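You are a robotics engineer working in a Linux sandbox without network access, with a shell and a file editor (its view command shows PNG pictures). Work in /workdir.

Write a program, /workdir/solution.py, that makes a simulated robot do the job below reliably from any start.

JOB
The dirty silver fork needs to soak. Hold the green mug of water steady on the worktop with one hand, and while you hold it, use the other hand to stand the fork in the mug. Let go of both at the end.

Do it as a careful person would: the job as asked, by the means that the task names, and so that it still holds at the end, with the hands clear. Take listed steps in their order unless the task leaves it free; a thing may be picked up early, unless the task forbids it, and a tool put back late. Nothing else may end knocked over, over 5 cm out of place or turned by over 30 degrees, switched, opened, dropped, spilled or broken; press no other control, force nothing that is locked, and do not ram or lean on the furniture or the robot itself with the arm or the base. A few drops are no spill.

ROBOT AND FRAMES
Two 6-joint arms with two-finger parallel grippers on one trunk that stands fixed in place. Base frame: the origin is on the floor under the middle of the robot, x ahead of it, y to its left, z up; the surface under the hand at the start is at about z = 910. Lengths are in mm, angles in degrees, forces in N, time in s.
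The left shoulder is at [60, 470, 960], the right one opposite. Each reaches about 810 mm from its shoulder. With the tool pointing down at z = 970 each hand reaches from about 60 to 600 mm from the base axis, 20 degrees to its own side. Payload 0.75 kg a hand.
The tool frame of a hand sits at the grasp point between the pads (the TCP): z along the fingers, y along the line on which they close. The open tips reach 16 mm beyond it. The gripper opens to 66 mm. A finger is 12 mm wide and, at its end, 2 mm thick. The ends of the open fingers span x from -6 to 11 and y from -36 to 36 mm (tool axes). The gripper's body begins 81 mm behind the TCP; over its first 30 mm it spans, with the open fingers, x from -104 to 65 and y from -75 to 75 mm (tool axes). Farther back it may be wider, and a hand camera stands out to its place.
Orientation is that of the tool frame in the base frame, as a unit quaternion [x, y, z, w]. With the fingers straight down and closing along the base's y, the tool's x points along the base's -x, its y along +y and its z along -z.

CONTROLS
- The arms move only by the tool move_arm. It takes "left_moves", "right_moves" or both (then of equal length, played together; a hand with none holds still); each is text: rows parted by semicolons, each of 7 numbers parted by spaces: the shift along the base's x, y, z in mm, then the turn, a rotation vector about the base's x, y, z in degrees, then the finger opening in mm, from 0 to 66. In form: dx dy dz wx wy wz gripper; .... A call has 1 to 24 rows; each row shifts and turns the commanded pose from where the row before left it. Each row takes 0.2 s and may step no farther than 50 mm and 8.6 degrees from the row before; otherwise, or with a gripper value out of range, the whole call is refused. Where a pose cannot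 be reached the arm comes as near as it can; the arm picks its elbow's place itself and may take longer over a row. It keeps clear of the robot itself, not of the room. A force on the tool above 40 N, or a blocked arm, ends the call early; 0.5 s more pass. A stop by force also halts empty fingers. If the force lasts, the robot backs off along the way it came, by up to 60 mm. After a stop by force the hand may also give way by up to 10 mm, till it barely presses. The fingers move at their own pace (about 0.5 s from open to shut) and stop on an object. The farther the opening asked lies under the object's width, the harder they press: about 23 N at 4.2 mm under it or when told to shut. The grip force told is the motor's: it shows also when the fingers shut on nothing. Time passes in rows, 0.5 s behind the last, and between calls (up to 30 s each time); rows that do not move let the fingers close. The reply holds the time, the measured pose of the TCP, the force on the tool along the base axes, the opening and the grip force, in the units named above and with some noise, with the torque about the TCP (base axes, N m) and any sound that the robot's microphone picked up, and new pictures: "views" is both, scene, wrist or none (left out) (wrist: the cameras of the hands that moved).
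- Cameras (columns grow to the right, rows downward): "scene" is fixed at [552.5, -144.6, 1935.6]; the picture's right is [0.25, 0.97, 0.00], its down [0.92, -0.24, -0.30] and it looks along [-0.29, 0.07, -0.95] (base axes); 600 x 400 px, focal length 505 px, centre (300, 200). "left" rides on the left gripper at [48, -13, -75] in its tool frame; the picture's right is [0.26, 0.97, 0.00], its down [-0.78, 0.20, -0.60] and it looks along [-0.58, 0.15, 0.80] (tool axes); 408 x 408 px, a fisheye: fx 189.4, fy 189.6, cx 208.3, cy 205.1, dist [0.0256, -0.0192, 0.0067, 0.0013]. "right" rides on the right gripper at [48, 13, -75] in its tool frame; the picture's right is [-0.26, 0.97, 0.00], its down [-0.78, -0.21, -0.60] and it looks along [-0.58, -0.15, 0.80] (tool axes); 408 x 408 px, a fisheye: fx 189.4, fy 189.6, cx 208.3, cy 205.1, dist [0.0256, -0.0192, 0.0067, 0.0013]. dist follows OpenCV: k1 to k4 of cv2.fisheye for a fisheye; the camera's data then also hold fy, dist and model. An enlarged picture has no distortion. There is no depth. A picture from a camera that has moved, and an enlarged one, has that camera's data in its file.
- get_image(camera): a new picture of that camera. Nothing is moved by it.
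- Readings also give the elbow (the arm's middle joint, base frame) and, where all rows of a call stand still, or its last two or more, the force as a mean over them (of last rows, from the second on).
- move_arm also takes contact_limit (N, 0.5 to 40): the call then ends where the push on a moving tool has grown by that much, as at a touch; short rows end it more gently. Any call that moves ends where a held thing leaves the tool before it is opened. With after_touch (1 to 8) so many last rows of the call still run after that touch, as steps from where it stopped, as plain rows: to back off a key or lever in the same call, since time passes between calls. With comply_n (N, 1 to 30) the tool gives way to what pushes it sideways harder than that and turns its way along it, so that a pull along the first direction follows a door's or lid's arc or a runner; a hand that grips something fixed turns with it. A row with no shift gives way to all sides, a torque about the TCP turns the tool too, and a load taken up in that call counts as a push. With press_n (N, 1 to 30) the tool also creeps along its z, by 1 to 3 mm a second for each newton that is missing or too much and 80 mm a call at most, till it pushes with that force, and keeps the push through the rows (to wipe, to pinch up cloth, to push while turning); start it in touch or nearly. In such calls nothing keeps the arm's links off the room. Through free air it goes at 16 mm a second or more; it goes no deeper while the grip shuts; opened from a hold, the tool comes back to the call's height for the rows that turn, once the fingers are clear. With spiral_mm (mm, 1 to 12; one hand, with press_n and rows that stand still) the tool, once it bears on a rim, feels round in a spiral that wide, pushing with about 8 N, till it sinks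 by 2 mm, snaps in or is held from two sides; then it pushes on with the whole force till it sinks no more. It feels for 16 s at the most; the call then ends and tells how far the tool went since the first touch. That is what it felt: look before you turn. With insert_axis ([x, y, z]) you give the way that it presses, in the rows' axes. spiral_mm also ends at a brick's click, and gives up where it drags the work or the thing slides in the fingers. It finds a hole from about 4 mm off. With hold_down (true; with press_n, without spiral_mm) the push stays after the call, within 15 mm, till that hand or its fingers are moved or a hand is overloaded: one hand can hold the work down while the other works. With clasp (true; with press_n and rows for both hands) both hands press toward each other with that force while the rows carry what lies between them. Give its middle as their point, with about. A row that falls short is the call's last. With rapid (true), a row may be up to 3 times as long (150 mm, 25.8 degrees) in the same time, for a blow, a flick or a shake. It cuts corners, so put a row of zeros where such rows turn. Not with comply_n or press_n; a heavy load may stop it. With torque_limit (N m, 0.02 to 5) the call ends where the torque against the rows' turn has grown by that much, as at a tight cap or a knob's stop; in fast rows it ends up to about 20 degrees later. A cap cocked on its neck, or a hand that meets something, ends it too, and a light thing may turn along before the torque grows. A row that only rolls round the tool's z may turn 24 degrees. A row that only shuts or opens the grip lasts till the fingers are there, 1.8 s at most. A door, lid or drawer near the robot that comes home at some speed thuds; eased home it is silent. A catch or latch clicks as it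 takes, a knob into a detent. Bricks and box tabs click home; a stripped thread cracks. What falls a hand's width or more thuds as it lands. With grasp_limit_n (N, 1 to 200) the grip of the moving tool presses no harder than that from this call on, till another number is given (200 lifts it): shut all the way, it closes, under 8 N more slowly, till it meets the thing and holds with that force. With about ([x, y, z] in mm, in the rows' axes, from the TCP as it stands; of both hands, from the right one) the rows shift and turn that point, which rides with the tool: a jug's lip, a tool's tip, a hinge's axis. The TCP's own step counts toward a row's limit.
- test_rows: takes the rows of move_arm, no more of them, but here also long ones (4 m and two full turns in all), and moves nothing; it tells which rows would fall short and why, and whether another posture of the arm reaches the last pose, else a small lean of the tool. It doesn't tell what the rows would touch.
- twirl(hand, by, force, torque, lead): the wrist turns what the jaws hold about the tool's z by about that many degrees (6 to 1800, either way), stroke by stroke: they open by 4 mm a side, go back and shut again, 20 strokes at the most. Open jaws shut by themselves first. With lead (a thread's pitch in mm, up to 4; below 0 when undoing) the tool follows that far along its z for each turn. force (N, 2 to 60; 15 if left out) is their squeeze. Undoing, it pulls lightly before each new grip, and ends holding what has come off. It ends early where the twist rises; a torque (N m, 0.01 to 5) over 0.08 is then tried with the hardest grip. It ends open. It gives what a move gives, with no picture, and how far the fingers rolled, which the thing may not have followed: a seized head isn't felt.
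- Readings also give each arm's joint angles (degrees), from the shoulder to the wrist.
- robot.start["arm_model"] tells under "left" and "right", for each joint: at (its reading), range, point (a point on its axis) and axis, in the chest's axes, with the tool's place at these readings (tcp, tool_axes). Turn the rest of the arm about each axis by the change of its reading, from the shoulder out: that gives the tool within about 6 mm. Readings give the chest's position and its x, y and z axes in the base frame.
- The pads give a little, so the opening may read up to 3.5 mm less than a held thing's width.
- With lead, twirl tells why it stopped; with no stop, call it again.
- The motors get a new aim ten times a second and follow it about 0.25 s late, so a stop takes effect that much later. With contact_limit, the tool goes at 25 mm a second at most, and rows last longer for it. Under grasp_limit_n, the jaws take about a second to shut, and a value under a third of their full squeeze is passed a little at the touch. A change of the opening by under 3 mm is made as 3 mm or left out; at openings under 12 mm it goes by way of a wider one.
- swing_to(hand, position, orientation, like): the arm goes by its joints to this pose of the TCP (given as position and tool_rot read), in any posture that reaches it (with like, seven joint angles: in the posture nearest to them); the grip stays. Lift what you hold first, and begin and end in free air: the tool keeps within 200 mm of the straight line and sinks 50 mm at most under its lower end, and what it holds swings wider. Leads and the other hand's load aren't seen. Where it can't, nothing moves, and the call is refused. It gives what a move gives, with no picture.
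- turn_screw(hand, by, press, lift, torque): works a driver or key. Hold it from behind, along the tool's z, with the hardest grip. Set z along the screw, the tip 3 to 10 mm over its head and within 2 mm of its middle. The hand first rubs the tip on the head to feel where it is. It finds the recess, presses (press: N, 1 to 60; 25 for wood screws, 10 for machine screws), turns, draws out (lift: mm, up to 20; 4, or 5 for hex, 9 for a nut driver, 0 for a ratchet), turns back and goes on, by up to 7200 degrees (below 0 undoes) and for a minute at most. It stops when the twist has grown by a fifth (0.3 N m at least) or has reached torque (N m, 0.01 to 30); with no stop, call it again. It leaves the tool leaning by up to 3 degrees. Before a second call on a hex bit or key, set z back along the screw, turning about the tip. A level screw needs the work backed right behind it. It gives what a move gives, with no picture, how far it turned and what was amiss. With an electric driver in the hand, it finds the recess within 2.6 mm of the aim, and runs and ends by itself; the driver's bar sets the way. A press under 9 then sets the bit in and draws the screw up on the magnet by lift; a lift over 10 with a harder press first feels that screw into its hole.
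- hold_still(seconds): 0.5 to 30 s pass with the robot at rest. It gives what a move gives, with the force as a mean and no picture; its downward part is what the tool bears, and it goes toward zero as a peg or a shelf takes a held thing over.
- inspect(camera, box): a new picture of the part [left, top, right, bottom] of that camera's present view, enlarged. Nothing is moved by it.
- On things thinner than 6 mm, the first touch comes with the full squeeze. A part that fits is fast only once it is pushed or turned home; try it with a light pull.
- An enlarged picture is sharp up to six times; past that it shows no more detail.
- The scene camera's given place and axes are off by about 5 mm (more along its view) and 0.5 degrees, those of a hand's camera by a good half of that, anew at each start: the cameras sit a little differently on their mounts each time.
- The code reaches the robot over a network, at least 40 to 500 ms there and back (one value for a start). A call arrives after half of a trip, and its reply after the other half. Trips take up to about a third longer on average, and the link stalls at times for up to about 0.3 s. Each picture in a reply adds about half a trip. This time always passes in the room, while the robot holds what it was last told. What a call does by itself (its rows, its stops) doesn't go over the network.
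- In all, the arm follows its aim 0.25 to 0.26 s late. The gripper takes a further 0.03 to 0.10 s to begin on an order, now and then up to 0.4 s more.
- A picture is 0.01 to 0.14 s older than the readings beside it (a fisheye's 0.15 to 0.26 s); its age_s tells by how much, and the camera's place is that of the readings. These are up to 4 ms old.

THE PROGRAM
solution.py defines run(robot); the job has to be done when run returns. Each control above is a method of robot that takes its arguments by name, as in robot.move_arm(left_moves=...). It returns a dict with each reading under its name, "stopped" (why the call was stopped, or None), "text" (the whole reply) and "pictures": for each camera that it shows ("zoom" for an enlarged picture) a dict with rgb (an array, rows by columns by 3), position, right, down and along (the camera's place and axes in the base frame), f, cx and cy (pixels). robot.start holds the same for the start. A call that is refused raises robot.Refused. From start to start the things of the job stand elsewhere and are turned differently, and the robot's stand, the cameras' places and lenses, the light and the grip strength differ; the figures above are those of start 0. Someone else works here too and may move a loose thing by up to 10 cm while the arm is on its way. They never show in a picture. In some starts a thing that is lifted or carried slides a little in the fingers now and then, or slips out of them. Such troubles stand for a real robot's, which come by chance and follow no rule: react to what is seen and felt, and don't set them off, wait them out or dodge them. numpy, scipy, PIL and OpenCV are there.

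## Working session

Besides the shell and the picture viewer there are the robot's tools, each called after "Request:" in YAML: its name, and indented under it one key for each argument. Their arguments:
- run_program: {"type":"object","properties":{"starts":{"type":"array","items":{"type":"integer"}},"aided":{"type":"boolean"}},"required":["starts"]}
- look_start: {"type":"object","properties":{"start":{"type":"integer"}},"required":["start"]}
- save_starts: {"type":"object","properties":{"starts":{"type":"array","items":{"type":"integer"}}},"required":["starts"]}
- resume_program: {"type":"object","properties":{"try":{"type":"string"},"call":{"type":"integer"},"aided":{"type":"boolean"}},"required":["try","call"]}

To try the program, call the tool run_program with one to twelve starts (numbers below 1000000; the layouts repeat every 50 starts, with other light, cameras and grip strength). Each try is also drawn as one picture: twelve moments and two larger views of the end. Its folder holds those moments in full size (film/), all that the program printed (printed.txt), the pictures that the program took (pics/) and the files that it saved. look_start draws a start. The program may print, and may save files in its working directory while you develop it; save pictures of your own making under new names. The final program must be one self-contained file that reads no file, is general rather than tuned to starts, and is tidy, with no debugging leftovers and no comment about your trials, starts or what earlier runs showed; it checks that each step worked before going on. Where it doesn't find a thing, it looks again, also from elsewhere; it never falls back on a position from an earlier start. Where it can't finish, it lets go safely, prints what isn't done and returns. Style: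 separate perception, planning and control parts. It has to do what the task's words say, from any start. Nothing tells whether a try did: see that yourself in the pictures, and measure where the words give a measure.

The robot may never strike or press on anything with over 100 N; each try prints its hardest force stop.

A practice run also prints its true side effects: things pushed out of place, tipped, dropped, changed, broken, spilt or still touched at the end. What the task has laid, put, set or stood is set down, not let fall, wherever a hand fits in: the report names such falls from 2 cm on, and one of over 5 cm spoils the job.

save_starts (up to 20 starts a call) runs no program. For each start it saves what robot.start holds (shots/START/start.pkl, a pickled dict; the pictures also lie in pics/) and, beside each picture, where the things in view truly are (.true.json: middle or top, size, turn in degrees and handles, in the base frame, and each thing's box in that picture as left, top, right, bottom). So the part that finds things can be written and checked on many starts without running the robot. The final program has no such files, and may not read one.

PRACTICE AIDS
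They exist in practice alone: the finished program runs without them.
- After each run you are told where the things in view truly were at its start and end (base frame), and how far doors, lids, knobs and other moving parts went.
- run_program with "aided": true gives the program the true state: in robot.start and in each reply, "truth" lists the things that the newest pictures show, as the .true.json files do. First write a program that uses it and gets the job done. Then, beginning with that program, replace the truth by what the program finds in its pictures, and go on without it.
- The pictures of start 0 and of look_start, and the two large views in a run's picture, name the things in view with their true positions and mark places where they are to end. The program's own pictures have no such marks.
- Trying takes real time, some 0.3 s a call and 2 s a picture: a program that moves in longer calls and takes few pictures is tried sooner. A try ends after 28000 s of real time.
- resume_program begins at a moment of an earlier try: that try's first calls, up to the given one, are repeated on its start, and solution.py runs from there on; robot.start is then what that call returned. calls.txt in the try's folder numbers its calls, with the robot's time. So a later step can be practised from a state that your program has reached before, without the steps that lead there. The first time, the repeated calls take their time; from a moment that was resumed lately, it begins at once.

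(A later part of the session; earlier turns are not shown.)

```bash
cd /workdir; sed -n 500,860p solution.py
```

```text
    return np.stack(np.broadcast_arrays(MAP_X[:, None], MAP_Y, WORKTOP + height), -1)


def disc(radius):
    return cv2.getStructuringElement(cv2.MORPH_ELLIPSE, (2 * int(radius + 0.5) + 1,) * 2)


def open_worktop(view, known=0):
    """A mask of the smooth, evenly coloured stretch of worktop; what is known already counts as part of it."""
    points = level(0)[(MAP_X > 320) & (MAP_X < 580)][:, np.abs(MAP_Y) < 420]
    colours = view.sample(np.dstack([view.light, view.redness, view.warmth]), points)[view.shows(points)]
    light, redness, warmth = np.median(colours[colours[:, 0] > np.percentile(colours[:, 0], 80) - 0.5], 0)
    marked = ((np.hypot(*slopes(view.light, 1.0)) > 0.045) | (np.hypot(*slopes(view.warmth, 1.2)) > 0.028)
              | (view.light < light - 0.7)
              | (blur(view.warmth, 1.5) < warmth - 0.03) & (blur(view.light, 1.5) < light - 0.05)
              | (np.abs(blur(view.redness, 1.2) - redness) > 0.06) & (view.light < light + 0.15))
    scale = view.scale(points[view.shows(points)].mean(0))
    patches = ndimage.label(marked & (known == 0))[0]
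    plain = (patches == 0) | (np.bincount(patches.ravel())[patches] < 60 * scale ** 2)
    stretches = ndimage.label(cv2.morphologyEx(plain.astype(np.uint8), cv2.MORPH_OPEN, disc(14 * scale)))[0]
    in_reach = view.sample(stretches.astype(np.float32), points, cv2.INTER_NEAREST).astype(int)
    sizes = np.bincount(in_reach.ravel(), minlength=2)
    return (stretches == 1 + sizes[1:].argmax()).astype(np.uint8)


def summits(points, values, least, count):
    """The points at the highest summits of a map, within the robot's reach."""
    values = np.where((points[..., 0] < 760) & (np.abs(points[..., 1]) < 600), values, 0)
    found = (values == ndimage.maximum_filter(values, 17)) & (values > least)
    return points[found][np.argsort(-values[found])[:count]]


def mug_guesses(view):
    """Poses near which the mug may stand: where the view is green, the nearest to the robot's middle first."""
    points = level(65)
    found = summits(points, blur(view.sample(view.green, points) * view.shows(points), 6), 0.03, 6)
    return [standing(x, y, 0.0) for x, y, _ in sorted(found, key=lambda p: np.hypot(p[0] - 400, p[1]))[:3]]


def fork_guesses(view):
    """Poses near which the fork may lie, the likeliest first.

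    Its head is a red-brown patch or, where a glint hides the colour, a spot on the bare worktop."""
    points = level(7)
    shown = view.shows(points)
    redness = view.sample(blur(np.clip(view.redness, 0.02, 0.35), 1.0), points)
    redness = peaks(np.where(shown, redness, np.median(redness[shown])), 2)
    worktop = view.sample(open_worktop(view), points).astype(np.float32)
    bare = cv2.filter2D(worktop, -1, disc(12) / disc(12).sum())
    x, y = grid((-6, -3, 0, 3, 6), (-6, -3, 0, 3, 6))
    scored = []
    for head in [*summits(points, redness * (bare > 0.2), 0.005, 6),
                 *summits(points, -peaks(worktop, 2.5) * (bare > 0.5), 0.15, 8)]:
        score, pose = scan([ForkSigns(view, head)], [standing(head[0] + x, head[1] + y, yaw) @ shift(-66 * X)
                                                     for yaw in np.arange(0, 360, 4.0)], 0.25)
        beside = carry(pose, fork_points(*grid(np.arange(-95, 96, 10), (-26, 26))))
        sides = bare[map_index(beside)].reshape(-1, 2).mean(0)
        if sides.min() > 0.22:
            scored.append((score + 0.5 * sides.mean(), pose))
    guesses = []
    for _, pose in sorted(scored, key=lambda item: -item[0]):
        if all(np.abs(gap(pose, better)).max() > 15 for better in guesses):
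            guesses.append(pose)
    return guesses[:5]


def line_up(view, mug):
    """The turn of a camera about its own place that brings the mug that it shows to where it is known to stand."""
    there, body, _ = fit_mug(view, mug, 40)
    seen, known = unit(spot(np.stack([there, mug]), 50 * Z) - view.eye)
    return shift(view.eye) @ turn(np.degrees(np.cross(seen, known)) * (body > 0.18)) @ shift(-view.eye)


def map_index(points):
    return tuple(np.clip(np.rint((points[..., k] - axis[0]) / CELL), 0, len(axis) - 1).astype(int)
                 for k, axis in enumerate((MAP_X, MAP_Y)))


class Worktop:
    """What else stands on the worktop. Whatever is narrow is taken to be low, the rest to be as
    tall as the pictures allow, and large things to overhang their foot. Later views, lined up
    by the mug, fill in what the earlier ones don't show."""

    HEIGHTS = np.array([20.0, 50.0, 80.0, 105.0, 130.0])

    def __init__(self, views, robot, mug, fork):
        circle = np.column_stack([26 * heading(np.arange(0, 360, 30.0)), np.full(12, 22.0)])
        body = np.concatenate([circle + [0, 0, z, 0] for z in (5, 30, 55, 82)])
        handle = np.column_stack([HANDLE_LINE, np.full(len(HANDLE_LINE), 15.0)])
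        known = np.concatenate([carry_balls(mug, np.concatenate([body, handle])),
                                carry_balls(fork, fork_balls() + [0, 0, 0, 9])])
        heights, seen = np.full(level(0).shape[:2], self.HEIGHTS[-1]), np.zeros(level(0).shape[:2], bool)
        for view in views:
            hidden = view.cover(robot + [0, 0, 0, 12])
            view = view.moved(line_up(view, mug))
            bare = open_worktop(view, view.cover(known) | hidden) & (1 - hidden)
            column = np.cumprod([1 - view.sample(bare, level(h)) for h in (0, *self.HEIGHTS[:-1])], 0)
            new = ~seen & view.shows(level(0)) & (view.sample(hidden, level(0)) == 0)
            heights[new], seen = (column * self.HEIGHTS[:, None, None]).max(0)[new], seen | new
        free = seen & (heights == 0)
        self.front = np.median(MAP_X[free[:, np.abs(MAP_Y) < 250].argmax(0)])
        heights[MAP_X < self.front + 20] = 0
        broad, large = (cv2.dilate(cv2.erode(np.uint8(heights > 0), disc(core / CELL)), disc(reach / CELL))
                        for core, reach in ((30, 30), (105, 200)))
        heights = np.where(broad, heights, np.minimum(heights, self.HEIGHTS[0]))
        heights = np.maximum(heights, cv2.dilate(heights * large, disc(28 / CELL)))
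        self.free = ndimage.distance_transform_edt(free, CELL)
        self.distances = np.dstack([ndimage.distance_transform_edt(heights < h, CELL) for h in self.HEIGHTS])

    def room(self, balls):
        """How much bare worktop there is round these balls."""
        return (self.free[map_index(balls)] - balls[..., 3]).min(-1)

    def headroom(self, balls):
        """How far these balls are from the nearest thing."""
        above = np.maximum(balls[..., 2:3] - WORKTOP - self.HEIGHTS, 0)
        return (np.hypot(self.distances[map_index(balls)], above).min(-1) - balls[..., 3]).min(-1)


# ---- Taking pictures and judging them ------------------------------------------------

def mug_outline(mug):
    ring = MUG_RADIUS * heading(np.arange(0, 360, 30.0))
    return carry(mug, np.concatenate([ring, ring + MUG_HEIGHT * Z, HANDLE_LINE[::3]]))


def fork_outline(fork, start=-FORK_END):
    return carry(fork, fork_points(*grid(np.linspace(start, FORK_END, 20), (-6, 6))))


class Eyes:
    """Finds the mug and the fork. What a hand's camera finds is given as that arm's readings
    have it, errors included, so that the arm can go there by them. None: it isn't seen."""

    def __init__(self, robot, arms):
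        self.robot, self.arms = robot, arms
        self.cameras = {name: View(picture) for name, picture in robot.start["pictures"].items()}
        for hand, arm in arms.items():
            self.cameras[hand] = self.cameras[hand].moved(inverse(arm.pose))

    def picture(self, camera):
        return View(self.robot.get_image(camera=camera)["pictures"][camera])

    def zoom(self, camera, points, margin):
        view = self.cameras[camera]
        box = (view if camera == "scene" else view.moved(self.arms[camera].pose)).box(points, margin)
        return box and View(self.robot.inspect(camera=camera, box=box)["pictures"]["zoom"])

    def find_mug(self, views):
        for camera, view in views.items():
            for guess in mug_guesses(view):
                zoom = self.zoom(camera, mug_outline(guess)[:24], 80)
                if zoom:
                    mug, body, handle = fit_mug(zoom, guess, 32, known_turn=False)
                    if body > 0.2 and handle > 0.2:
                        return mug
        return None

    def find_fork(self, views, mug):
        """The likeliest fork in the first of the views that shows one, as a spoon has much the same outline."""
        for camera, view in views.items():
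            correction, best, most = line_up(view, mug), None, 0.0
            for guess in fork_guesses(view.moved(correction)):
                zoom = most < 0.85 and self.zoom(camera, fork_outline(inverse(correction) @ guess), 35)
                if zoom:
                    fork, outline, dirt = fit_fork(zoom.moved(correction), Lying(guess), 11, 6)
                    beside_mug = mug_clearance(carry_balls(fork.pose, fork_balls()), mug) > -20
                    if outline > 0.38 and dirt > 0.14 and beside_mug and outline + dirt > most:
                        best, most = fork, outline + dirt
            if best:
                return best
        return None

    def mug_near(self, camera, mug, also=np.zeros((0, 3))):
        """The mug, near where it was, and a view of it and of some more points, put right by where it was."""
        view = self.zoom(camera, np.concatenate([mug_outline(mug), also]), 28)
        if view:
            pose, body, _ = fit_mug(view, mug, 14) if camera == "scene" else fit_mug(view, mug, 14, 9, 2.5)
            if body > 0.24:
                return pose, view.moved(mug @ inverse(pose))
        return None, view

    def fork_from_hand(self, hand, fork, doubt):
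        """The lying fork in a hand's camera, near where it was; doubt is 1 for a first look.

        One view tells little of distance, so the fork is put back along the line of sight
        most of the way to the worktop's height."""
        view = self.zoom(hand, fork_outline(fork.pose), 35 * doubt)
        if view:
            seen, outline, dirt = fit_fork(view, fork, 16 * doubt, 5 * doubt, 9 * doubt, 2.5 * doubt)
            if outline > 0.4 and (dirt > 0.08 or not view.shows(spot(seen.pose, ForkSigns.DIRT))):
                sight, depth = place(seen.footprint) - view.eye, WORKTOP - place(seen.footprint)[2]
                return Lying(shift(0.65 * depth * sight / sight[2]) @ seen.footprint, seen.evidence)
        return None

    def fork_in_hand(self, hand, held):
        """The fork's pose in the tool as it is now, or as it was if the camera doesn't show it with its tines."""
        view = self.zoom(hand, fork_outline(self.arms[hand].pose @ held), 18)
        if view:
            view.eye, view.axes = self.cameras[hand].eye, self.cameras[hand].axes
            pose, outline, dirt = fit_held_fork(view, held)
            if outline > 0.42 and dirt > 0.25:
                return pose
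        return held

    def fork_over_mug(self, views, fork):
        """The fork in the air, from views that agree on where the mug stands, the one from above first.

        It has to show from two sides or, when many have been tried, at least from above."""
        pose, outline, dirt = fit_raised_fork(views, fork, (13, 13, 11), 3)
        shown = (dirt > 0.04) & (outline + np.minimum(dirt, 0.25) > 0.4)
        sights = unit(spot(pose, FORK_TIP) - np.array([view.eye for view in views]))[shown]
        two_sides = (np.abs(sights @ sights.T) < np.cos(np.radians(25))).any()
        return pose if two_sides or (len(views) > 3 and shown[0]) else None

    def fork_stands(self, views, mug):
        """Whether the fork stands in the mug: it leans on the rim in the first view, from above, or its shape shows."""
        if leans_on_rim(views[0], mug):
            return True
        _, outline, dirt = fit_standing_fork(views, mug)
        shown = outline + np.minimum(dirt, 0.15)
        return shown[0] > 0.4 or (shown > 0.18).sum() >= 2


# ======================================================================================
# Planning
# ======================================================================================

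class Kinematics:
    """One arm as a chain: swivel, shoulder, elbow, forearm roll, wrist bend, tool roll."""

    TOOL_AT_ZERO = np.array([[0, 0, 1, 0], [0, 1, 0, 0], [-1, 0, 0, 0], [0, 0, 0, 1]], float)
    USED = [0, 1, 3, 4, 5, 6]

    def __init__(self, hand, start):
        model = start["arm_model"][hand]
        points = np.array(model["point"]) + start["chest position"]
        shoulder, elbow, wrist = points[[1, 3, 5]]
        self.hand, self.shoulder = hand, shoulder
        self.upper, self.fore = np.linalg.norm(elbow - shoulder), np.linalg.norm(wrist - elbow)
        self.palm = np.linalg.norm(np.add(model["tcp"], start["chest position"]) - wrist)
        mirror = np.sign(model["axis"][0][2])
        self.signs = np.array([mirror, 1, 1, mirror, 1, mirror])
        self.low, self.high = np.array(model["range"])[self.USED].T
        at = self.angles(model["at"])
        upper = elbow - shoulder
        self.crook = np.degrees(np.arctan2(upper @ heading(at[0]), upper[2])) - at[1]  # the elbow's angle when straight
        self.reserve = 8.0  # how much reach a plan has to leave unused

    def angles(self, reading):
        return np.array(reading)[self.USED] * self.signs

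    def joints(self, q):
        """Where the elbow and the wrist are."""
        out = heading(q[..., 0])
        lean, dip = np.radians(q[..., 1:2] + self.crook), np.radians(q[..., 1:2] + q[..., 2:3] - 90)
        elbow = self.shoulder + self.upper * (np.sin(lean) * out + np.cos(lean) * Z)
        return elbow, elbow + self.fore * (np.cos(dip) * out - np.sin(dip) * Z)

    def forward(self, q):
        q = np.asarray(q, float)
        return (shift(self.joints(q)[1]) @ about(Z, q[..., 0]) @ about(Y, q[..., 1] + q[..., 2] - 90)
                @ about(X, q[..., 3]) @ about(Y, q[..., 4]) @ about(X, q[..., 5])
                @ self.TOOL_AT_ZERO @ shift(self.palm * Z))

    def solve(self, pose, like=None, least_bend=0.0):
        """Joint angles for tool poses, and how much reach is left (below 0: out of reach).

        Of the wrist's two postures it is the one with the less rolled forearm, or the one
        that is nearer to the angles in like. The tool stays short of a pose for which the
        elbow would be bent by less than least_bend."""
        offset = place(pose) - self.palm * pose[..., :3, 2] - self.shoulder
        distance = np.linalg.norm(offset, axis=-1)
        a, b = self.upper, self.fore
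        span = np.clip(distance, abs(a - b) + 1, np.sqrt(a * a + b * b + 2 * a * b * np.cos(np.radians(least_bend))))
        inner = np.degrees(np.arccos(np.clip((a * a + b * b - span ** 2) / (2 * a * b), -1, 1)))
        rise = np.degrees(np.arcsin(offset[..., 2] / distance)
                          + np.arccos(np.clip((a * a + span ** 2 - b * b) / (2 * a * span), -1, 1)))
        swivel, shoulder, elbow = bearing(offset), 90 - rise - self.crook, 180 + self.crook - inner
        m = about(Y, 90 - shoulder - elbow) @ about(Z, -swivel) @ pose @ self.TOOL_AT_ZERO.T
        bend = np.degrees(np.arccos(np.clip(m[..., 0, 0], -1, 1)))
        roll = np.degrees(np.arctan2(m[..., 1, 0], -m[..., 2, 0]))
        spin = np.degrees(np.arctan2(m[..., 0, 1], m[..., 0, 2]))
        first = np.stack([swivel, shoulder, elbow, roll, bend, spin], -1)
        second = np.stack([swivel, shoulder, elbow, wrap(roll + 180), -bend, wrap(spin + 180)], -1)
        if like is None:
            swap = np.abs(roll) > 135
        else:
            swap = np.abs(second - like).sum(-1) < np.abs(first - like).sum(-1)
        return np.where(swap[..., None], second, first), a + b - distance

    def strain(self, q, spare_reach):
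        """A cost that grows toward the limits of the arm and is infinite at them."""
        margin = np.minimum(q - self.low, self.high - q)[..., [0, 1, 3, 4, 5]].min(-1)
        cost = (ramp(margin, 20, 4) + 1.5 * ramp(spare_reach, 55, 8) + 0.8 * ramp(np.abs(q[..., 4]), 22, 0)
                + 0.3 * ramp(-np.abs(q[..., 3]), -80, -140))
        return np.where((margin < 4) | (spare_reach < self.reserve) | (q[..., 2] > self.high[2] - 12), np.inf, cost)

    def balls(self, q, opening, held=None):
        """Balls that cover the gripper, the links, and the fork if it is held at this pose in the tool."""
        tool = self.forward(q)
        elbow, wrist = self.joints(q)
        links = [wrist + t * (elbow - wrist) for t in (0.17, 0.35, 0.55, 0.78, 1.0)]
        links += [elbow + t * (self.shoulder - elbow) for t in (0.25, 0.5)]
        links = np.stack(links, -2)
        parts = [carry_balls(tool, hand_balls(self.hand, opening)),
                 np.concatenate([links, np.full(links.shape[:-1] + (1,), 38.0)], -1)]
        if held is not None:
            parts.append(carry_balls(tool @ held, fork_balls()))
        return np.concatenate(parts, -2)


def ramp(value, free, full):
    """0 on the far side of free, 1 at full, growing as a square."""
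    return np.maximum((free - value) / (free - full), 0.0) ** 2


def clearance(first, second):
    """The least distance between two sets of balls; leading axes are broadcast."""
    middle = np.array([450.0, 0.0, 1000.0, 0.0])
    first, second = (first - middle).astype(np.float32), (second - middle).astype(np.float32)
    a, b = first[..., :3], second[..., :3]
    squares = (a * a).sum(-1)[..., :, None] + (b * b).sum(-1)[..., None, :] - 2 * a @ np.swapaxes(b, -1, -2)
    return (np.sqrt(np.maximum(squares, 0)) - first[..., :, None, 3] - second[..., None, :, 3]).min((-1, -2))


def mug_clearance(balls, mug):
    """The least distance from the balls to the mug, taken as a solid body with its handle."""
    local = carry(inverse(mug), balls[..., :3])
    side, above = np.hypot(local[..., 0], local[..., 1]) - MUG_RADIUS, local[..., 2] - MUG_HEIGHT
    body = np.hypot(np.maximum(side, 0), np.maximum(above, 0)) + np.minimum(np.maximum(side, above), 0)
    handle = carry_balls(mug, np.column_stack([HANDLE_LINE[::2], np.full(7, HANDLE_WIDTH / 2)]))
    return np.minimum((body - balls[..., 3]).min(-1), clearance(balls, handle))


def height(balls):
    """How far the lowest of the balls is above the worktop."""
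    return (balls[..., 2] - balls[..., 3]).min(-1) - WORKTOP


# ---- The ways to take the fork, to hold the mug and to stand the fork in it ----------

FORK_OPENING = 34.0                     # how far the fingers are open round the fork
HOLD_KINDS = ("astride its handle", "through its handle", "by its wall")
HOLD_OPENINGS = (44.0, 30.0, 30.0)      # how far the fingers are open round the mug, for each kind
HOLD_WIDTHS = (14.0, 10.0, 6.0)
BACK_OFF = 65.0                         # from how far back a hand looks at what it is to take
HOVER = 35.0                            # how high the tines wait above the rim
MUG_SLIDE = 39.0                        # how far the mug is slid if it is out of reach
DEPTH = MUG_HEIGHT - MUG_FLOOR


def other(hand):
    return HANDS[1 - HANDS.index(hand)]


def fork_grip(along, pitch, cant, flip):
    """The tool's pose on the fork's footprint, with the finger ends down at the worktop.

    along: where the fingers cross the handle; pitch: the angle from the tines' direction down
    to the fingers'; cant: the lean to the side; flip: 180 turns the camera to the other side."""
```

```bash
cd /workdir; sed -n 860,1190p solution.py
```

```text
    to the fingers'; cant: the lean to the side; flip: 180 turns the camera to the other side."""
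    tool = about(X, cant) @ about(Y, pitch) @ Kinematics.TOOL_AT_ZERO @ about(Z, flip)
    slope = np.abs(tool[..., 2, 0])
    tips = np.stack(np.broadcast_arrays(
        along + 3 * tool[..., 0, 2], 0.0, TIP_HALF_WIDTH * slope + 5 * np.abs(tool[..., 2, 1])), -1)
    return shift(tips) @ tool @ shift(-TIP_REACH * Z)


def mug_grips():
    """Ways to hold the mug: tool poses in its frame, their costs, and the index of their kind."""
    slope, swing, flip = grid((25, 35, 45, 55, 65, 78, 90), (-36, -24, -12, 0, 12, 24, 36), (0, 180))
    arc = np.minimum(slope, 58)
    bar = np.array([52.0, 0, 60.5]) + 21.3 * about(Y, -arc)[..., :3, 0]
    astride = (shift(bar) @ about(Z, 180.0) @ about(Y, arc) @ about(Z, swing) @ about(Y, slope - arc), flip,
               0.5 * (swing / 30) ** 2 + 0.3 * ((slope - 45) / 40) ** 2)
    slope, swing, flip = grid((26, 30, 34), (-92, -78, -64, -50, 50, 64, 78, 92), (0, 180))
    through = (shift([72.5, 0, 55.0]) @ about(Z, 180 + swing) @ about(Y, slope) @ shift(6 * X), flip,
               1.1 + 0.3 * (swing / 90) ** 2 + 0.4 * ((slope - 26) / 8) ** 2)
    where, side, slope, flip = grid(np.arange(45, 316, 15), (-90, 90), (36, 44, 54, 66, 80), (0, 180))
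    wall = (MUG_BORE + 1) * heading(where) + (MUG_HEIGHT - 5) * Z
    pinch = (shift(wall) @ about(Z, where + side) @ about(Y, slope), flip, 1.8 + 0.4 * ((slope - 60) / 20) ** 2)
    kinds = (astride, through, pinch)
    tool = Kinematics.TOOL_AT_ZERO @ shift(-4 * Z)
    return (np.concatenate([pose @ tool @ about(Z, flip) for pose, flip, _ in kinds]),
            np.concatenate([cost + 0.15 * (flip > 0) for _, flip, cost in kinds]),
            np.concatenate([np.full(len(cost), k) for k, (_, _, cost) in enumerate(kinds)]))


def fork_in_mug(facing, toward, lean):
    """The fork's pose with its tips on the mug's floor, relative to the middle of the mug's foot.

    It faces one way, and its handle leans toward another way by the angle lean."""
    upright = about(Z, facing) @ about(Y, 90.0 + FORK_RISE) @ shift(-FORK_TIP)
    aside = 0.5 * DEPTH * np.tan(np.radians(lean))
    tips = MUG_FLOOR * Z - np.asarray(aside)[..., None] * heading(toward) + 5 * heading(facing)
    return shift(tips) @ about(heading(toward + 90), lean) @ upright


def fork_on_way(final, rise):
    """The fork's pose when its tips are this far above their final place, and nearer the middle."""
    share = min(rise / DEPTH, 1.0)
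    return shift((spot(final, FORK_TIP) - 5 * final[..., :3, 2]) * [-share, -share, 0] + rise * Z) @ final


def leaning_balls(mug):
    """Balls that cover a fork in the mug, whichever way it leans."""
    ways = heading(np.arange(0, 360, 30.0))
    return carry_balls(mug, np.concatenate([np.column_stack([out * ways + up * Z, np.full(12, 20.0)])
                                            for out, up in ((55, 120), (85, 150))]))


def lookout(hand, x, y, z, inward, pitch):
    """A tool pose high over the worktop from which the hand's camera looks ahead and inward."""
    side = 1 if hand == "left" else -1
    return shift([x, side * y, WORKTOP + z]) @ about(Z, -side * inward) @ about(Y, pitch) @ Kinematics.TOOL_AT_ZERO


def backed_off(tool, distance=BACK_OFF):
    return tool @ shift(-distance * Z)


def cheapest(cost, count):
    order = np.argsort(cost)[:count]
    return order[np.isfinite(cost[order])]


@dataclass
class Holds:
    """Ways to hold the mug, one in each row."""
    grips: np.ndarray
    costs: np.ndarray
    kinds: np.ndarray
    balls: np.ndarray     # of the arm that holds
    leaving: np.ndarray   # of that arm as it lets go and backs off


@dataclass
class Finish:
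    """How the job is ended, once the fork is in a hand."""
    cost: float
    hold: np.ndarray      # the holding tool in the mug's frame
    kind: int
    final: np.ndarray     # the fork, as fork_in_mug gives it


@dataclass
class Pick:
    """Which hand takes the fork and how; with lay_at, only to lay it there for a better grip."""
    cost: float
    hand: str
    grip: np.ndarray
    lay_at: np.ndarray = None


@dataclass
class Slide:
    """How the mug is slid into reach."""
    cost: float
    hand: str
    hold: np.ndarray
    kind: int
    offset: np.ndarray


class Planner:
    def __init__(self, start):
        self.arms = {hand: Kinematics(hand, start) for hand in HANDS}
        self.scene_camera = np.array(start["pictures"]["scene"]["position"], float)
        self.worktop = None
        self.shunned = []  # tool poses at which a step has gone wrong more than once

    def risk(self, balls):
        return 2.5 * ramp(self.worktop.headroom(balls), 30, 0)

    def line(self, hand, poses):
        """Joint angles and the cost for tool poses that are passed in turn (first axis)."""
        arm = self.arms[hand]
        q, spare = arm.solve(poses, like=arm.solve(poses[0])[0])
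        jump = np.abs(np.diff(q, axis=0)).max((0, -1))
        cost = arm.strain(q, spare).max(0) + 0.8 * ramp(-jump, -25, -100)
        for tool in self.shunned:
            cost += np.exp(-(((poses - tool) / [0.6, 0.6, 0.6, 60]) ** 2).sum((-1, -2))).max(0)
        return q, np.where(jump > 100, np.inf, cost)

    def picks(self, hand, tools, mug):
        """The cost of taking the fork, or laying it down, with each of these tool poses."""
        q, cost = self.line(hand, np.stack([tools, backed_off(tools), shift(25 * Z) @ tools]))
        usable = cost < 4
        cost[~usable] = np.inf
        if usable.any():
            balls = self.arms[hand].balls(q[:2, usable], 50.0)
            near, low = mug_clearance(balls, mug).min(0), height(balls[0, :, FINGER_BALLS:])
            cost[usable] += np.where((near < 12) | (low < 8), np.inf,
                                     ramp(near, 45, 12) + 0.7 * ramp(low, 40, 8) + self.risk(balls[0]))
        return cost

    def holds(self, hand, mug, count=36):
        """The best ways for this hand to hold the mug."""
        arm = self.arms[hand]
        grips, cost, kinds = mug_grips()
        q, strain = self.line(hand, np.stack([mug @ grips, backed_off(mug @ grips)]))
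        balls = np.concatenate([arm.balls(q[0, kinds == k], width) for k, width in enumerate(HOLD_WIDTHS)])
        near, low = mug_clearance(balls[:, FINGER_BALLS:], mug), height(balls[:, FINGER_BALLS:])
        cost += strain + np.where((near < 12) | (low < 20), np.inf, 0.5 * ramp(low, 60, 20) + self.risk(balls))
        best = np.concatenate([cheapest(np.where(kinds == k, cost, np.inf), count) for k in range(len(HOLD_KINDS))])
        leaving = np.concatenate(list(arm.balls(q[:, best], 30.0)), -2)
        return Holds(grips[best], cost[best], kinds[best], balls[best], leaving)

    def finish(self, hand, held, mug, holds, count=50):
        """The best way to stand the fork, which this hand holds at the pose held, in the held mug.

        The fork had better lean askew of the scene camera's line of sight, so that its outline shows."""
        arm, foot = self.arms[hand], shift(place(mug))
        facing, side, lean = np.concatenate([
            grid(np.arange(0, 360, 15), (0, 40, -40, 90, -90, 140, -140, 180), (8, 16, 23)),
            grid(np.arange(0, 360, 5), (0,), (27, 31))], 1)
        final = fork_in_mug(facing, facing + side, lean)
        tools = [foot @ fork_on_way(final, rise) @ inverse(held) for rise in (0, DEPTH / 2, DEPTH + HOVER)]
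        q, cost = self.line(hand, np.stack([backed_off(tools[0], 45)] + tools))
        askew = np.linalg.norm(np.cross(final[:, :3, 0], unit(self.scene_camera - spot(mug, 200 * Z))), axis=1)
        cost += 0.5 * ((lean - 19) / 11) ** 2 + 0.4 * np.abs(np.sin(np.radians(side))) + 0.8 * ramp(askew, 0.35, 0.1)
        usable = np.flatnonzero(np.isfinite(cost))
        if not len(usable) or not len(holds.costs):
            return None
        balls = arm.balls(q[1, usable], FORK_OPENING)
        near, low = mug_clearance(balls, mug), height(balls)
        cost[usable] += np.where((near < 4) | (low < 18), np.inf,
                                 3 * ramp(near, 28, 8) + 0.5 * ramp(low, 80, 25) + self.risk(balls))
        spread = [cheapest(np.where(facing // 30 == sector, cost, np.inf), 4) for sector in range(12)]
        best = np.unique(np.concatenate(spread + [cheapest(cost, count // 2)]))
        if not len(best):
            return None
        swept = arm.balls(q[1:, best], FORK_OPENING, held)
        swept[:, :, -len(fork_balls()):, 3] -= 8
        swept = np.concatenate(list(swept), -2)
        at_rest = foot @ fork_in_mug(facing[best], (facing + side)[best], np.full(len(best), 33.0))
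        room = np.stack([clearance(one, holds.balls) for one in swept])
        after = clearance(carry_balls(at_rest, fork_balls()[:5])[:, None], holds.leaving[None])
        total = cost[best, None] + holds.costs + 3 * ramp(room, 35, 8) + ramp(after, 35, 8)
        total[(room < 4) | (after < 4)] = np.inf
        i, j = np.unravel_index(np.argmin(total), total.shape)
        if not np.isfinite(total[i, j]):
            return None
        return Finish(total[i, j], holds.grips[j], int(holds.kinds[j]), final[best[i]])

    def useful_grips(self, lie, mug):
        """The grips on a fork that lies so with which the job can be ended: (cost, hand, along, pitch, flip)."""
        found = []
        for hand in HANDS:
            holds = self.holds(other(hand), mug)
            for along, pitches, extra in ((-46, (48, 60, 75, 90, 105), 0.0), (-64, (44, 52, 62, 80, 100), 0.8)):
                for pitch, flip in itertools.product(pitches, (180, 0)):
                    finish = self.finish(hand, inverse(fork_grip(along, pitch, 0.0, flip)) @ lie, mug, holds)
                    if finish:
                        blind = (flip == 0) * (0.3 + ramp(pitch, 75, 48))
                        found.append((finish.cost + extra + blind, hand, along, pitch, flip))
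                if found and min(found)[0] < 1.5:
                    break
        return sorted(found)

    def pick(self, fork, mug):
        """The best way to take the fork from where it lies, or None."""
        grips = self.useful_grips(fork.lie, mug)
        options = []
        cants = np.array([0.0, -5, 5, -10, 10, -15, 15])
        for cost, hand, along, pitch, flip in grips:
            tools = fork_grip(along, pitch, cants, flip)
            askew = (cants / 10) ** 2 * (0.8 if along > -50 else 2.0)
            costs = cost + askew + self.picks(hand, fork.footprint @ tools, mug)
            options.append(Pick(costs.min(), hand, tools[costs.argmin()]))
        if grips and min(o.cost for o in options) > grips[0][0] + 1.5:
            options += self.detours(fork, mug, grips[:6])
        return min((o for o in options if np.isfinite(o.cost)), key=lambda o: o.cost, default=None)

    def detours(self, fork, mug, grips):
        """Ways to lay the fork where one of these grips can take it."""
        x, y, yaw = grid(np.arange(290, 560, 30), np.arange(-330, 331, 30), np.arange(0, 360, 20))
        spots = standing(x, y, yaw)
        balls = carry_balls(spots @ fork.lie, fork_balls())
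        free = (self.worktop.room(balls) > 25) & (mug_clearance(balls, mug) > 50)
        spots = spots[free]
        if not len(spots):
            return []
        then = np.min([cost + self.picks(hand, spots @ fork_grip(along, pitch, 0.0, flip), mug)
                       for cost, hand, along, pitch, flip in grips], 0)
        then += 1.5 + np.linalg.norm(place(spots) - place(fork.footprint), axis=-1) / 600
        best = cheapest(then, 400)
        spots, then = spots[best], then[best]
        along, pitch, cant, flip = grid((-25, 0), (48, 60, 75, 90, 105, 120, 132), np.arange(-27, 28, 9), (0, 180))
        tools = fork_grip(along, pitch, cant, flip)
        options = []
        for hand in HANDS:
            first = self.picks(hand, fork.footprint @ tools, mug) + (cant / 12) ** 2 + 0.2 * (along > -10)
            for k in cheapest(first, 24 if len(spots) else 0):
                total = first[k] + then + self.picks(hand, spots @ tools[k], mug)
                q = self.arms[hand].solve(np.concatenate([[fork.footprint], spots]) @ tools[k])[0]
                total += np.abs(q[1:] - q[0]).max(-1) / 300
                options.append(Pick(total.min(), hand, tools[k], spots[total.argmin()]))
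        return options

    def draw_out(self, hand, fork, grip, mug):
        """The shift along the fork that draws it from under a rim before it is lifted; None if no rim is near."""
        lengths = np.array([0.0, -22, 22, -44, 44])
        shifts = shift(lengths[:, None] * fork.footprint[:3, 0])
        balls = carry_balls(shifts @ fork.pose, fork_balls())
        effort = np.minimum(self.picks(hand, shifts @ fork.footprint @ grip, mug), 99)
        cost = (2 * ramp(self.worktop.headroom(balls + [0, 0, 55, 0]), 45, 0) + np.abs(lengths) / 200
                + ramp(mug_clearance(balls, mug), 25, 5) * (lengths != 0) + 0.5 * np.maximum(effort - effort[0], 0))
        return shifts[cost.argmin()] if cost.argmin() else None

    def slide(self, fork, mug, home):
        """The best short slide of the mug, for when it stands where the hands can't work together.

        It ends near home, where the mug stood at first. A finger through the handle pulls best."""
        options = []
        for offset in place(home) + MUG_SLIDE * heading(np.arange(0, 360, 30.0)) - place(mug):
            moved = shift(offset) @ mug
            body = carry_balls(moved, np.array([[0, 0, 70, MUG_RADIUS], [60, 0, 60, 15]]))
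            if self.worktop.headroom(body) < 8 or mug_clearance(carry_balls(fork.pose, fork_balls()), moved) < 25:
                continue
            pick = self.pick(fork, moved)
            for hand in HANDS if pick else ():
                holds = self.holds(hand, mug)
                ends = moved @ holds.grips
                costs = holds.costs + self.line(hand, np.stack([ends, backed_off(ends)]))[1] - 2 * (holds.kinds == 1)
                options += [Slide(pick.cost + 0.3 * (costs[k] + 1), hand, holds.grips[k], holds.kinds[k], offset)
                            for k in cheapest(costs, 1)]
        return min(options, key=lambda o: o.cost, default=None)

    def viewpoints(self, hand, mug, others, then, best_slope=0.0, not_along=Z):
        """Tool poses from which this hand's camera sees the mug and the tines over it, the best first.

        They look from other sides than the tool does at the pose then, which comes next."""
        arm = self.arms[hand]
        way, slope, distance = grid(np.arange(0, 360, 12), (12, 24, 36, 48, 60), (100, 135, 170))
        tools = (shift(spot(mug, (MUG_HEIGHT + 55) * Z)) @ about(Z, way) @ about(Y, slope)
                 @ Kinematics.TOOL_AT_ZERO @ shift(-distance[:, None] * Z))
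        q, spare = arm.solve(tools)
        balls = arm.balls(q, OPEN)
        room = np.minimum(clearance(balls, others), mug_clearance(balls, mug))
        alike = np.cos(np.radians(way - bearing(place(mug) - place(then)))) ** 2
        cost = (arm.strain(q, spare) + self.risk(balls) + np.where(room < 20, np.inf, 2 * ramp(room, 55, 20))
                + ramp(height(balls), 60, 20) + np.abs(q - arm.solve(then)[0]).max(-1) / 90
                + alike ** 2 + 1.5 * ramp(-np.abs(heading(way) @ not_along), -0.7, -1)
                + ((slope - best_slope) / 50) ** 2 + ((distance - 125) / 80) ** 2)
        return tools[sorted(np.concatenate([cheapest(np.where(way // 36 == k, cost, np.inf), 1) for k in range(10)]),
                            key=cost.__getitem__)]

    def route(self, hand, start, goal, opening, mug, others, held=None):
        """Joint angles from start to goal that keep the arm, and the fork in it, clear of things."""
        arm = self.arms[hand]

        def room(q):
            balls = arm.balls(q, opening, held)
            if self.worktop is None:
                return np.stack([height(balls), height(balls) - 130, clearance(balls, others), height(balls)], -1)
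            return np.stack([height(balls), mug_clearance(balls, mug), clearance(balls, others),
                             self.worktop.headroom(balls)], -1)

        def trouble(path):
            wanted = np.minimum(room(path[[0, -1]]), 45.0) - 3
            sweep = np.cumsum(np.linalg.norm(np.diff(path, axis=0, prepend=path[:1]) * [2, 2, 2, 1, 1, 1], axis=-1))
            ease = np.minimum(wanted[0] + 0.6 * sweep[:, None], wanted[1] + 0.6 * (sweep[-1] - sweep[:, None]))
            lack = np.maximum(np.minimum(ease, 45.0) - room(path), 0).max(0)
            tool = arm.forward(path)
            cost = lack @ [1, 1, 1, 0.3] + sweep[-1] / 40 + max(place(tool)[:, 2].max() - WORKTOP - 330, 0) / 10
            if held is not None:
                cost += np.maximum(self.worktop.front + 60 - place(tool @ held)[:, 0], 0).max() / 8
            return cost

        def through(*corners):
            legs = [np.linspace(a, b, 2 + int(np.abs(b - a).max() / 4))[1:] for a, b in zip(corners, corners[1:])]
            return np.concatenate([[corners[0]]] + legs)

        def raised(q, by):
            return np.clip(q + by * np.array([0, -1, -0.2, 0, 0, 0]), arm.low + 4, arm.high - 4)

        paths = [through(start, goal)]
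        paths += [through(start, raised((start + goal) / 2, by), goal) for by in (6, 14, 24)]
        paths += [through(start, raised(start, a), raised(goal, b), goal)
                  for a, b in itertools.product((0, 7, 15, 26), repeat=2) if a or b]
        for share, by in itertools.product((0, 1), (0, 10, 22)):
            corner = np.concatenate([(start, goal)[share][:3], (goal, start)[share][3:]])
            paths.append(through(start, raised((start, goal)[0], by), raised(corner, by), raised(goal, by), goal))
        return min(paths, key=trouble)


# ======================================================================================
# Control
# ======================================================================================
```

Request:
run_program:
  starts: [2003,2008,2014,2020,2025,2027,2034,2038]
  aided: false

```text
start 2003: the program ran to its end; ended at 139 s after 67 calls; force stops 0; side effects: none; picture: runs/037_start2003/film.png
truly, at the start (base frame, mm): dirty mug middle [514.0, 119.0, 957.0], turned 100.0 degrees; dirty fork middle [317.0, -101.0, 921.0], turned 44.0 degrees; mug coffee top [517.0, 101.0, 917.0], turned 100.0 degrees; sink stopper middle [285.0, 621.0, 918.0], turned -105.0 degrees
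truly, at the end (base frame, mm): dirty mug middle [513.0, 119.0, 957.0], turned 102.0 degrees; dirty fork middle [509.0, 74.0, 996.0], turned 72.0 degrees; mug coffee top [516.0, 102.0, 917.0], turned 102.0 degrees; dirty spoon middle [350.0, -436.0, 919.0], turned -90.0 degrees; dirty mug middle [540.0, 362.0, 963.0], turned -90.0 degrees; sink stopper middle [285.0, 621.0, 918.0], turned -105.0 degrees; round trivet middle [538.0, 376.0, 913.0], turned -90.0 degrees; cereal bowl middle [585.0, -575.0, 944.0], turned -90.0 degrees; carrot end middle [573.0, -559.0, 924.0], turned -90.0 degrees; carrot end middle [571.0, -590.0, 924.0], turned -90.0 degrees; cucumber end middle [601.0, -575.0, 924.0], turned -90.0 degrees
truly, parts that move: top drawer slides from 0 (shut) to 475 (open) mm: 0 at the start, 0 to 0 on the way, 0 at the end; second drawer slides from 0 (shut) to 475 (open) mm: 0 at the start, 0 to 0 on the way, 0 at the end; disposer button slides from 0 (shut) to 6 (open) mm: -0 at the start, -0 to -0 on the way, -0 at the end
Done: the fork stands in the mug, and both hands are clear.

start 2008: the program ran to its end; ended at 173 s after 87 calls; force stops 0; side effects: none; picture: runs/037_start2008/film.png
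truly, at the start (base frame, mm): dirty mug middle [433.0, 102.0, 957.0], turned -171.0 degrees; dirty fork middle [384.0, -34.0, 921.0], turned 171.0 degrees; mug coffee top [451.0, 105.0, 917.0], turned -171.0 degrees; dirty spoon middle [400.0, -233.0, 919.0], turned -90.0 degrees; dishwasher program dial middle [290.0, 179.0, 777.0], turned to 0.0 degrees (shut 0.0, open 240.0); dirty mug middle [590.0, 362.0, 963.0], turned -90.0 degrees; round trivet middle [588.0, 376.0, 913.0], turned -90.0 degrees
truly, at the end (base frame, mm): dirty mug middle [433.0, 100.0, 957.0], turned -167.0 degrees; dirty fork middle [472.0, 89.0, 998.0], turned 146.0 degrees; mug coffee top [451.0, 104.0, 917.0], turned -167.0 degrees; sink stopper middle [335.0, 621.0, 918.0], turned -105.0 degrees; dirty mug middle [590.0, 362.0, 963.0], turned -90.0 degrees; dirty spoon middle [400.0, -233.0, 919.0], turned -90.0 degrees; round trivet middle [588.0, 376.0, 913.0], turned -90.0 degrees
truly, parts that move: dishwasher program dial turns from 0 (shut) to 240 (open) degrees: 0 at the start, 0 to 0 on the way, 0 at the end; top drawer slides from 0 (shut) to 475 (open) mm: 0 at the start, 0 to 0 on the way, 0 at the end; disposer button slides from 0 (shut) to 6 (open) mm: -0 at the start, -0 to -0 on the way, -0 at the end
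Done: the fork stands in the mug, and both hands are clear.

start 2014: the program ran to its end; ended at 166 s after 72 calls; force stops 0; side effects: none; picture: runs/037_start2014/film.png
truly, at the start (base frame, mm): dirty mug middle [483.0, 21.0, 957.0], turned -90.0 degrees; dirty fork middle [423.0, -180.0, 921.0], turned -62.0 degrees; mug coffee top [483.0, 39.0, 917.0], turned -90.0 degrees; sink stopper middle [335.0, 621.0, 918.0], turned -105.0 degrees; dirty spoon middle [324.0, -350.0, 919.0], turned -90.0 degrees; dirty mug middle [590.0, 362.0, 963.0], turned -90.0 degrees; round trivet middle [588.0, 376.0, 913.0], turned -90.0 degrees
truly, at the end (base frame, mm): dirty mug middle [483.0, 20.0, 957.0], turned -91.0 degrees; dirty fork middle [488.0, 68.0, 998.0], turned -88.0 degrees; mug coffee top [483.0, 38.0, 917.0], turned -91.0 degrees; dirty spoon middle [324.0, -350.0, 919.0], turned -90.0 degrees; sink stopper middle [335.0, 621.0, 918.0], turned -105.0 degrees; dirty mug middle [590.0, 362.0, 963.0], turned -90.0 degrees; round trivet middle [588.0, 376.0, 913.0], turned -90.0 degrees
truly, parts that move: top drawer slides from 0 (shut) to 475 (open) mm: 0 at the start, 0 to 0 on the way, 0 at the end; dishwasher program dial turns from 0 (shut) to 240 (open) degrees: 0 at the start, 0 to 0 on the way, 0 at the end; second drawer slides from 0 (shut) to 475 (open) mm: 0 at the start, 0 to 0 on the way, 0 at the end; disposer button slides from 0 (shut) to 6 (open) mm: -0 at the start, -0 to -0 on the way, -0 at the end; wall cupboard light button slides from 0 (shut) to 2 (open) mm: -0 at the start, -0 to -0 on the way, -0 at the end
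Done: the fork stands in the mug, and both hands are clear.

start 2020: the program ran to its end; ended at 119 s after 60 calls; force stops 0; side effects: none; picture: runs/037_start2020/film.png
truly, at the start (base frame, mm): dirty mug middle [519.0, 32.0, 957.0], turned 105.0 degrees; dirty fork middle [348.0, -32.0, 921.0], turned 42.0 degrees; mug coffee top [524.0, 15.0, 917.0], turned 105.0 degrees; dishwasher program dial middle [240.0, 179.0, 777.0], turned to 0.0 degrees (shut 0.0, open 240.0); dirty spoon middle [350.0, -399.0, 919.0], turned -90.0 degrees; dirty mug middle [540.0, 362.0, 963.0], turned -90.0 degrees; round trivet middle [538.0, 376.0, 913.0], turned -90.0 degrees
truly, at the end (base frame, mm): dirty mug middle [522.0, 34.0, 957.0], turned 105.0 degrees; dirty fork middle [515.0, -10.0, 996.0], turned 65.0 degrees; mug coffee top [526.0, 16.0, 917.0], turned 105.0 degrees; dirty spoon middle [350.0, -399.0, 919.0], turned -90.0 degrees; dirty mug middle [540.0, 362.0, 963.0], turned -90.0 degrees; sink stopper middle [285.0, 621.0, 918.0], turned -105.0 degrees; round trivet middle [538.0, 376.0, 913.0], turned -90.0 degrees; cereal bowl middle [585.0, -575.0, 944.0], turned -90.0 degrees; carrot end middle [573.0, -559.0, 924.0], turned -90.0 degrees; carrot end middle [571.0, -590.0, 924.0], turned -90.0 degrees; cucumber end middle [601.0, -575.0, 924.0], turned -90.0 degrees
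truly, parts that move: dishwasher program dial turns from 0 (shut) to 240 (open) degrees: 0 at the start, 0 to 0 on the way, 0 at the end; top drawer slides from 0 (shut) to 475 (open) mm: 0 at the start, 0 to 0 on the way, 0 at the end; disposer button slides from 0 (shut) to 6 (open) mm: -0 at the start, -0 to -0 on the way, -0 at the end; wall cupboard light button slides from 0 (shut) to 2 (open) mm: -0 at the start, -0 to -0 on the way, -0 at the end
Done: the fork stands in the mug, and both hands are clear.

start 2025: the program ran to its end; ended at 224 s after 116 calls; force stops 0; side effects: none; picture: runs/037_start2025/film.png
truly, at the start (base frame, mm): dirty mug middle [472.0, 110.0, 957.0], turned 2.0 degrees; dirty fork middle [375.0, -15.0, 921.0], turned -147.0 degrees; dirty spoon middle [317.0, -300.0, 919.0], turned -90.0 degrees; carrot end middle [573.0, -509.0, 924.0], turned -90.0 degrees; cereal bowl middle [585.0, -525.0, 944.0], turned -90.0 degrees; carrot end middle [571.0, -540.0, 924.0], turned -90.0 degrees; dirty tumbler middle [540.0, -665.0, 956.0], turned -90.0 degrees; dirty mug middle [540.0, 412.0, 963.0], turned -90.0 degrees; dishwasher program dial middle [240.0, 229.0, 777.0], turned to 0.0 degrees (shut 0.0, open 240.0); cucumber end middle [601.0, -525.0, 924.0], turned -90.0 degrees; round trivet middle [538.0, 426.0, 913.0], turned -90.0 degrees; top drawer middle [462.0, -412.0, 779.0], slid to 0.0 (shut 0.0, open 475.0); dirty dinner plate middle [625.0, -305.0, 922.0], turned -90.0 degrees
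truly, at the end (base frame, mm): dirty mug middle [471.0, 107.0, 957.0], turned 1.0 degrees; dirty fork middle [469.0, 85.0, 998.0], turned 126.0 degrees; mug coffee top [454.0, 106.0, 917.0], turned 1.0 degrees; dirty spoon middle [317.0, -300.0, 919.0], turned -90.0 degrees; dirty mug middle [540.0, 412.0, 963.0], turned -90.0 degrees; round trivet middle [538.0, 426.0, 913.0], turned -90.0 degrees; sink stopper middle [285.0, 671.0, 918.0], turned -105.0 degrees; cereal bowl middle [585.0, -525.0, 944.0], turned -90.0 degrees; carrot end middle [573.0, -509.0, 924.0], turned -90.0 degrees; carrot end middle [571.0, -540.0, 924.0], turned -90.0 degrees; cucumber end middle [601.0, -525.0, 924.0], turned -90.0 degrees; dirty tumbler middle [540.0, -665.0, 956.0], turned -90.0 degrees
truly, parts that move: dishwasher program dial turns from 0 (shut) to 240 (open) degrees: 0 at the start, 0 to 0 on the way, 0 at the end; top drawer slides from 0 (shut) to 475 (open) mm: 0 at the start, 0 to 0 on the way, 0 at the end; second drawer slides from 0 (shut) to 475 (open) mm: 0 at the start, 0 to 0 on the way, 0 at the end; disposer button slides from 0 (shut) to 6 (open) mm: -0 at the start, -0 to -0 on the way, -0 at the end
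Done: the fork stands in the mug, and both hands are clear.

start 2027: the program ran to its end; ended at 135 s after 61 calls; force stops 0; side effects: none; picture: runs/037_start2027/film.png
truly, at the start (base frame, mm): dirty mug middle [523.0, 6.0, 957.0], turned -173.0 degrees; dirty fork middle [382.0, -190.0, 921.0], turned 129.0 degrees; mug coffee top [541.0, 8.0, 917.0], turned -173.0 degrees; dishwasher program dial middle [240.0, 179.0, 777.0], turned to 0.0 degrees (shut 0.0, open 240.0); dirty spoon middle [350.0, -448.0, 919.0], turned -90.0 degrees; dirty mug middle [540.0, 362.0, 963.0], turned -90.0 degrees
truly, at the end (base frame, mm): dirty mug middle [522.0, 4.0, 957.0], turned -169.0 degrees; dirty fork middle [528.0, -25.0, 1004.0], turned 84.0 degrees; mug coffee top [539.0, 7.0, 917.0], turned -169.0 degrees; dirty spoon middle [350.0, -448.0, 919.0], turned -90.0 degrees; dirty mug middle [540.0, 362.0, 963.0], turned -90.0 degrees; sink stopper middle [285.0, 621.0, 918.0], turned -105.0 degrees; round trivet middle [538.0, 376.0, 913.0], turned -90.0 degrees; cereal bowl middle [585.0, -575.0, 944.0], turned -90.0 degrees; carrot end middle [573.0, -559.0, 924.0], turned -90.0 degrees; carrot end middle [571.0, -590.0, 924.0], turned -90.0 degrees; cucumber end middle [601.0, -575.0, 924.0], turned -90.0 degrees
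truly, parts that move: dishwasher program dial turns from 0 (shut) to 240 (open) degrees: 0 at the start, 0 to 0 on the way, 0 at the end; top drawer slides from 0 (shut) to 475 (open) mm: 0 at the start, 0 to 0 on the way, 0 at the end; second drawer slides from 0 (shut) to 475 (open) mm: 0 at the start, 0 to 0 on the way, 0 at the end; disposer button slides from 0 (shut) to 6 (open) mm: -0 at the start, -0 to -0 on the way, -0 at the end
Done: the fork stands in the mug, and both hands are clear.

start 2034: the program ran to its end; ended at 124 s after 67 calls; force stops 0; side effects: none; picture: runs/037_start2034/film.png
truly, at the start (base frame, mm): dirty mug middle [314.0, 86.0, 957.0], turned 63.0 degrees; dirty fork middle [472.0, -68.0, 921.0], turned 164.0 degrees; mug coffee top [306.0, 70.0, 917.0], turned 63.0 degrees; dirty spoon middle [296.0, -400.0, 919.0], turned -90.0 degrees; dirty mug middle [540.0, 312.0, 963.0], turned -90.0 degrees; round trivet middle [538.0, 326.0, 913.0], turned -90.0 degrees; dishwasher program dial middle [240.0, 129.0, 777.0], turned to 0.0 degrees (shut 0.0, open 240.0); cereal bowl middle [585.0, -625.0, 944.0], turned -90.0 degrees; dirty dinner plate middle [625.0, -405.0, 922.0], turned -90.0 degrees; cucumber end middle [601.0, -625.0, 924.0], turned -90.0 degrees; top drawer middle [462.0, -512.0, 779.0], slid to 0.0 (shut 0.0, open 475.0); dirty tumbler middle [540.0, -765.0, 956.0], turned -90.0 degrees
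truly, at the end (base frame, mm): dirty mug middle [313.0, 87.0, 957.0], turned 64.0 degrees; dirty fork middle [331.0, 78.0, 998.0], turned -162.0 degrees; mug coffee top [306.0, 70.0, 917.0], turned 64.0 degrees; dirty spoon middle [296.0, -400.0, 919.0], turned -90.0 degrees; sink stopper middle [285.0, 571.0, 918.0], turned -105.0 degrees; dirty mug middle [540.0, 312.0, 963.0], turned -90.0 degrees; round trivet middle [538.0, 326.0, 913.0], turned -90.0 degrees; carrot end middle [573.0, -609.0, 924.0], turned -90.0 degrees; cereal bowl middle [585.0, -625.0, 944.0], turned -90.0 degrees; dirty dinner plate middle [625.0, -405.0, 922.0], turned -90.0 degrees
truly, parts that move: dishwasher program dial turns from 0 (shut) to 240 (open) degrees: 0 at the start, 0 to 0 on the way, 0 at the end; top drawer slides from 0 (shut) to 475 (open) mm: 0 at the start, 0 to 0 on the way, 0 at the end; disposer button slides from 0 (shut) to 6 (open) mm: -0 at the start, -0 to -0 on the way, -0 at the end; dishwasher power button slides from 0 (shut) to 2 (open) mm: -0 at the start, -0 to -0 on the way, -0 at the end
Done: the fork stands in the mug, and both hands are clear.

start 2038: the program ran to its end; ended at 148 s after 61 calls; force stops 0; side effects: none; picture: runs/037_start2038/film.png
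truly, at the start (base frame, mm): dirty mug middle [328.0, 271.0, 957.0], turned 160.0 degrees; dirty fork middle [462.0, 37.0, 921.0], turned 15.0 degrees; mug coffee top [345.0, 265.0, 917.0], turned 160.0 degrees; dirty spoon middle [350.0, -217.0, 919.0], turned -90.0 degrees; dirty mug middle [540.0, 362.0, 963.0], turned -90.0 degrees; carrot end middle [573.0, -559.0, 924.0], turned -90.0 degrees; cereal bowl middle [585.0, -575.0, 944.0], turned -90.0 degrees; round trivet middle [538.0, 376.0, 913.0], turned -90.0 degrees; carrot end middle [571.0, -590.0, 924.0], turned -90.0 degrees; cucumber end middle [601.0, -575.0, 924.0], turned -90.0 degrees; top drawer middle [462.0, -462.0, 779.0], slid to 0.0 (shut 0.0, open 475.0); dirty dinner plate middle [625.0, -355.0, 922.0], turned -90.0 degrees; sink stopper middle [285.0, 621.0, 918.0], turned -105.0 degrees; dishwasher program dial middle [240.0, 179.0, 777.0], turned to 0.0 degrees (shut 0.0, open 240.0)
truly, at the end (base frame, mm): dirty mug middle [328.0, 271.0, 957.0], turned 160.0 degrees; dirty fork middle [348.0, 235.0, 999.0], turned 80.0 degrees; mug coffee top [345.0, 265.0, 917.0], turned 160.0 degrees; dirty mug middle [540.0, 362.0, 963.0], turned -90.0 degrees; dirty spoon middle [350.0, -217.0, 919.0], turned -90.0 degrees; sink stopper middle [285.0, 621.0, 918.0], turned -105.0 degrees; round trivet middle [538.0, 376.0, 913.0], turned -90.0 degrees; cereal bowl middle [585.0, -575.0, 944.0], turned -90.0 degrees; carrot end middle [573.0, -559.0, 924.0], turned -90.0 degrees; carrot end middle [571.0, -590.0, 924.0], turned -90.0 degrees; cucumber end middle [601.0, -575.0, 924.0], turned -90.0 degrees; dirty dinner plate middle [625.0, -355.0, 922.0], turned -90.0 degrees
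truly, parts that move: top drawer slides from 0 (shut) to 475 (open) mm: 0 at the start, 0 to 0 on the way, 0 at the end; dishwasher program dial turns from 0 (shut) to 240 (open) degrees: 0 at the start, 0 to 0 on the way, 0 at the end; disposer button slides from 0 (shut) to 6 (open) mm: -0 at the start, -0 to -0 on the way, -0 at the end; dishwasher power button slides from 0 (shut) to 2 (open) mm: -0 at the start, -0 to -0 on the way, -0 at the end
Done: the fork stands in the mug, and both hands are clear.
```

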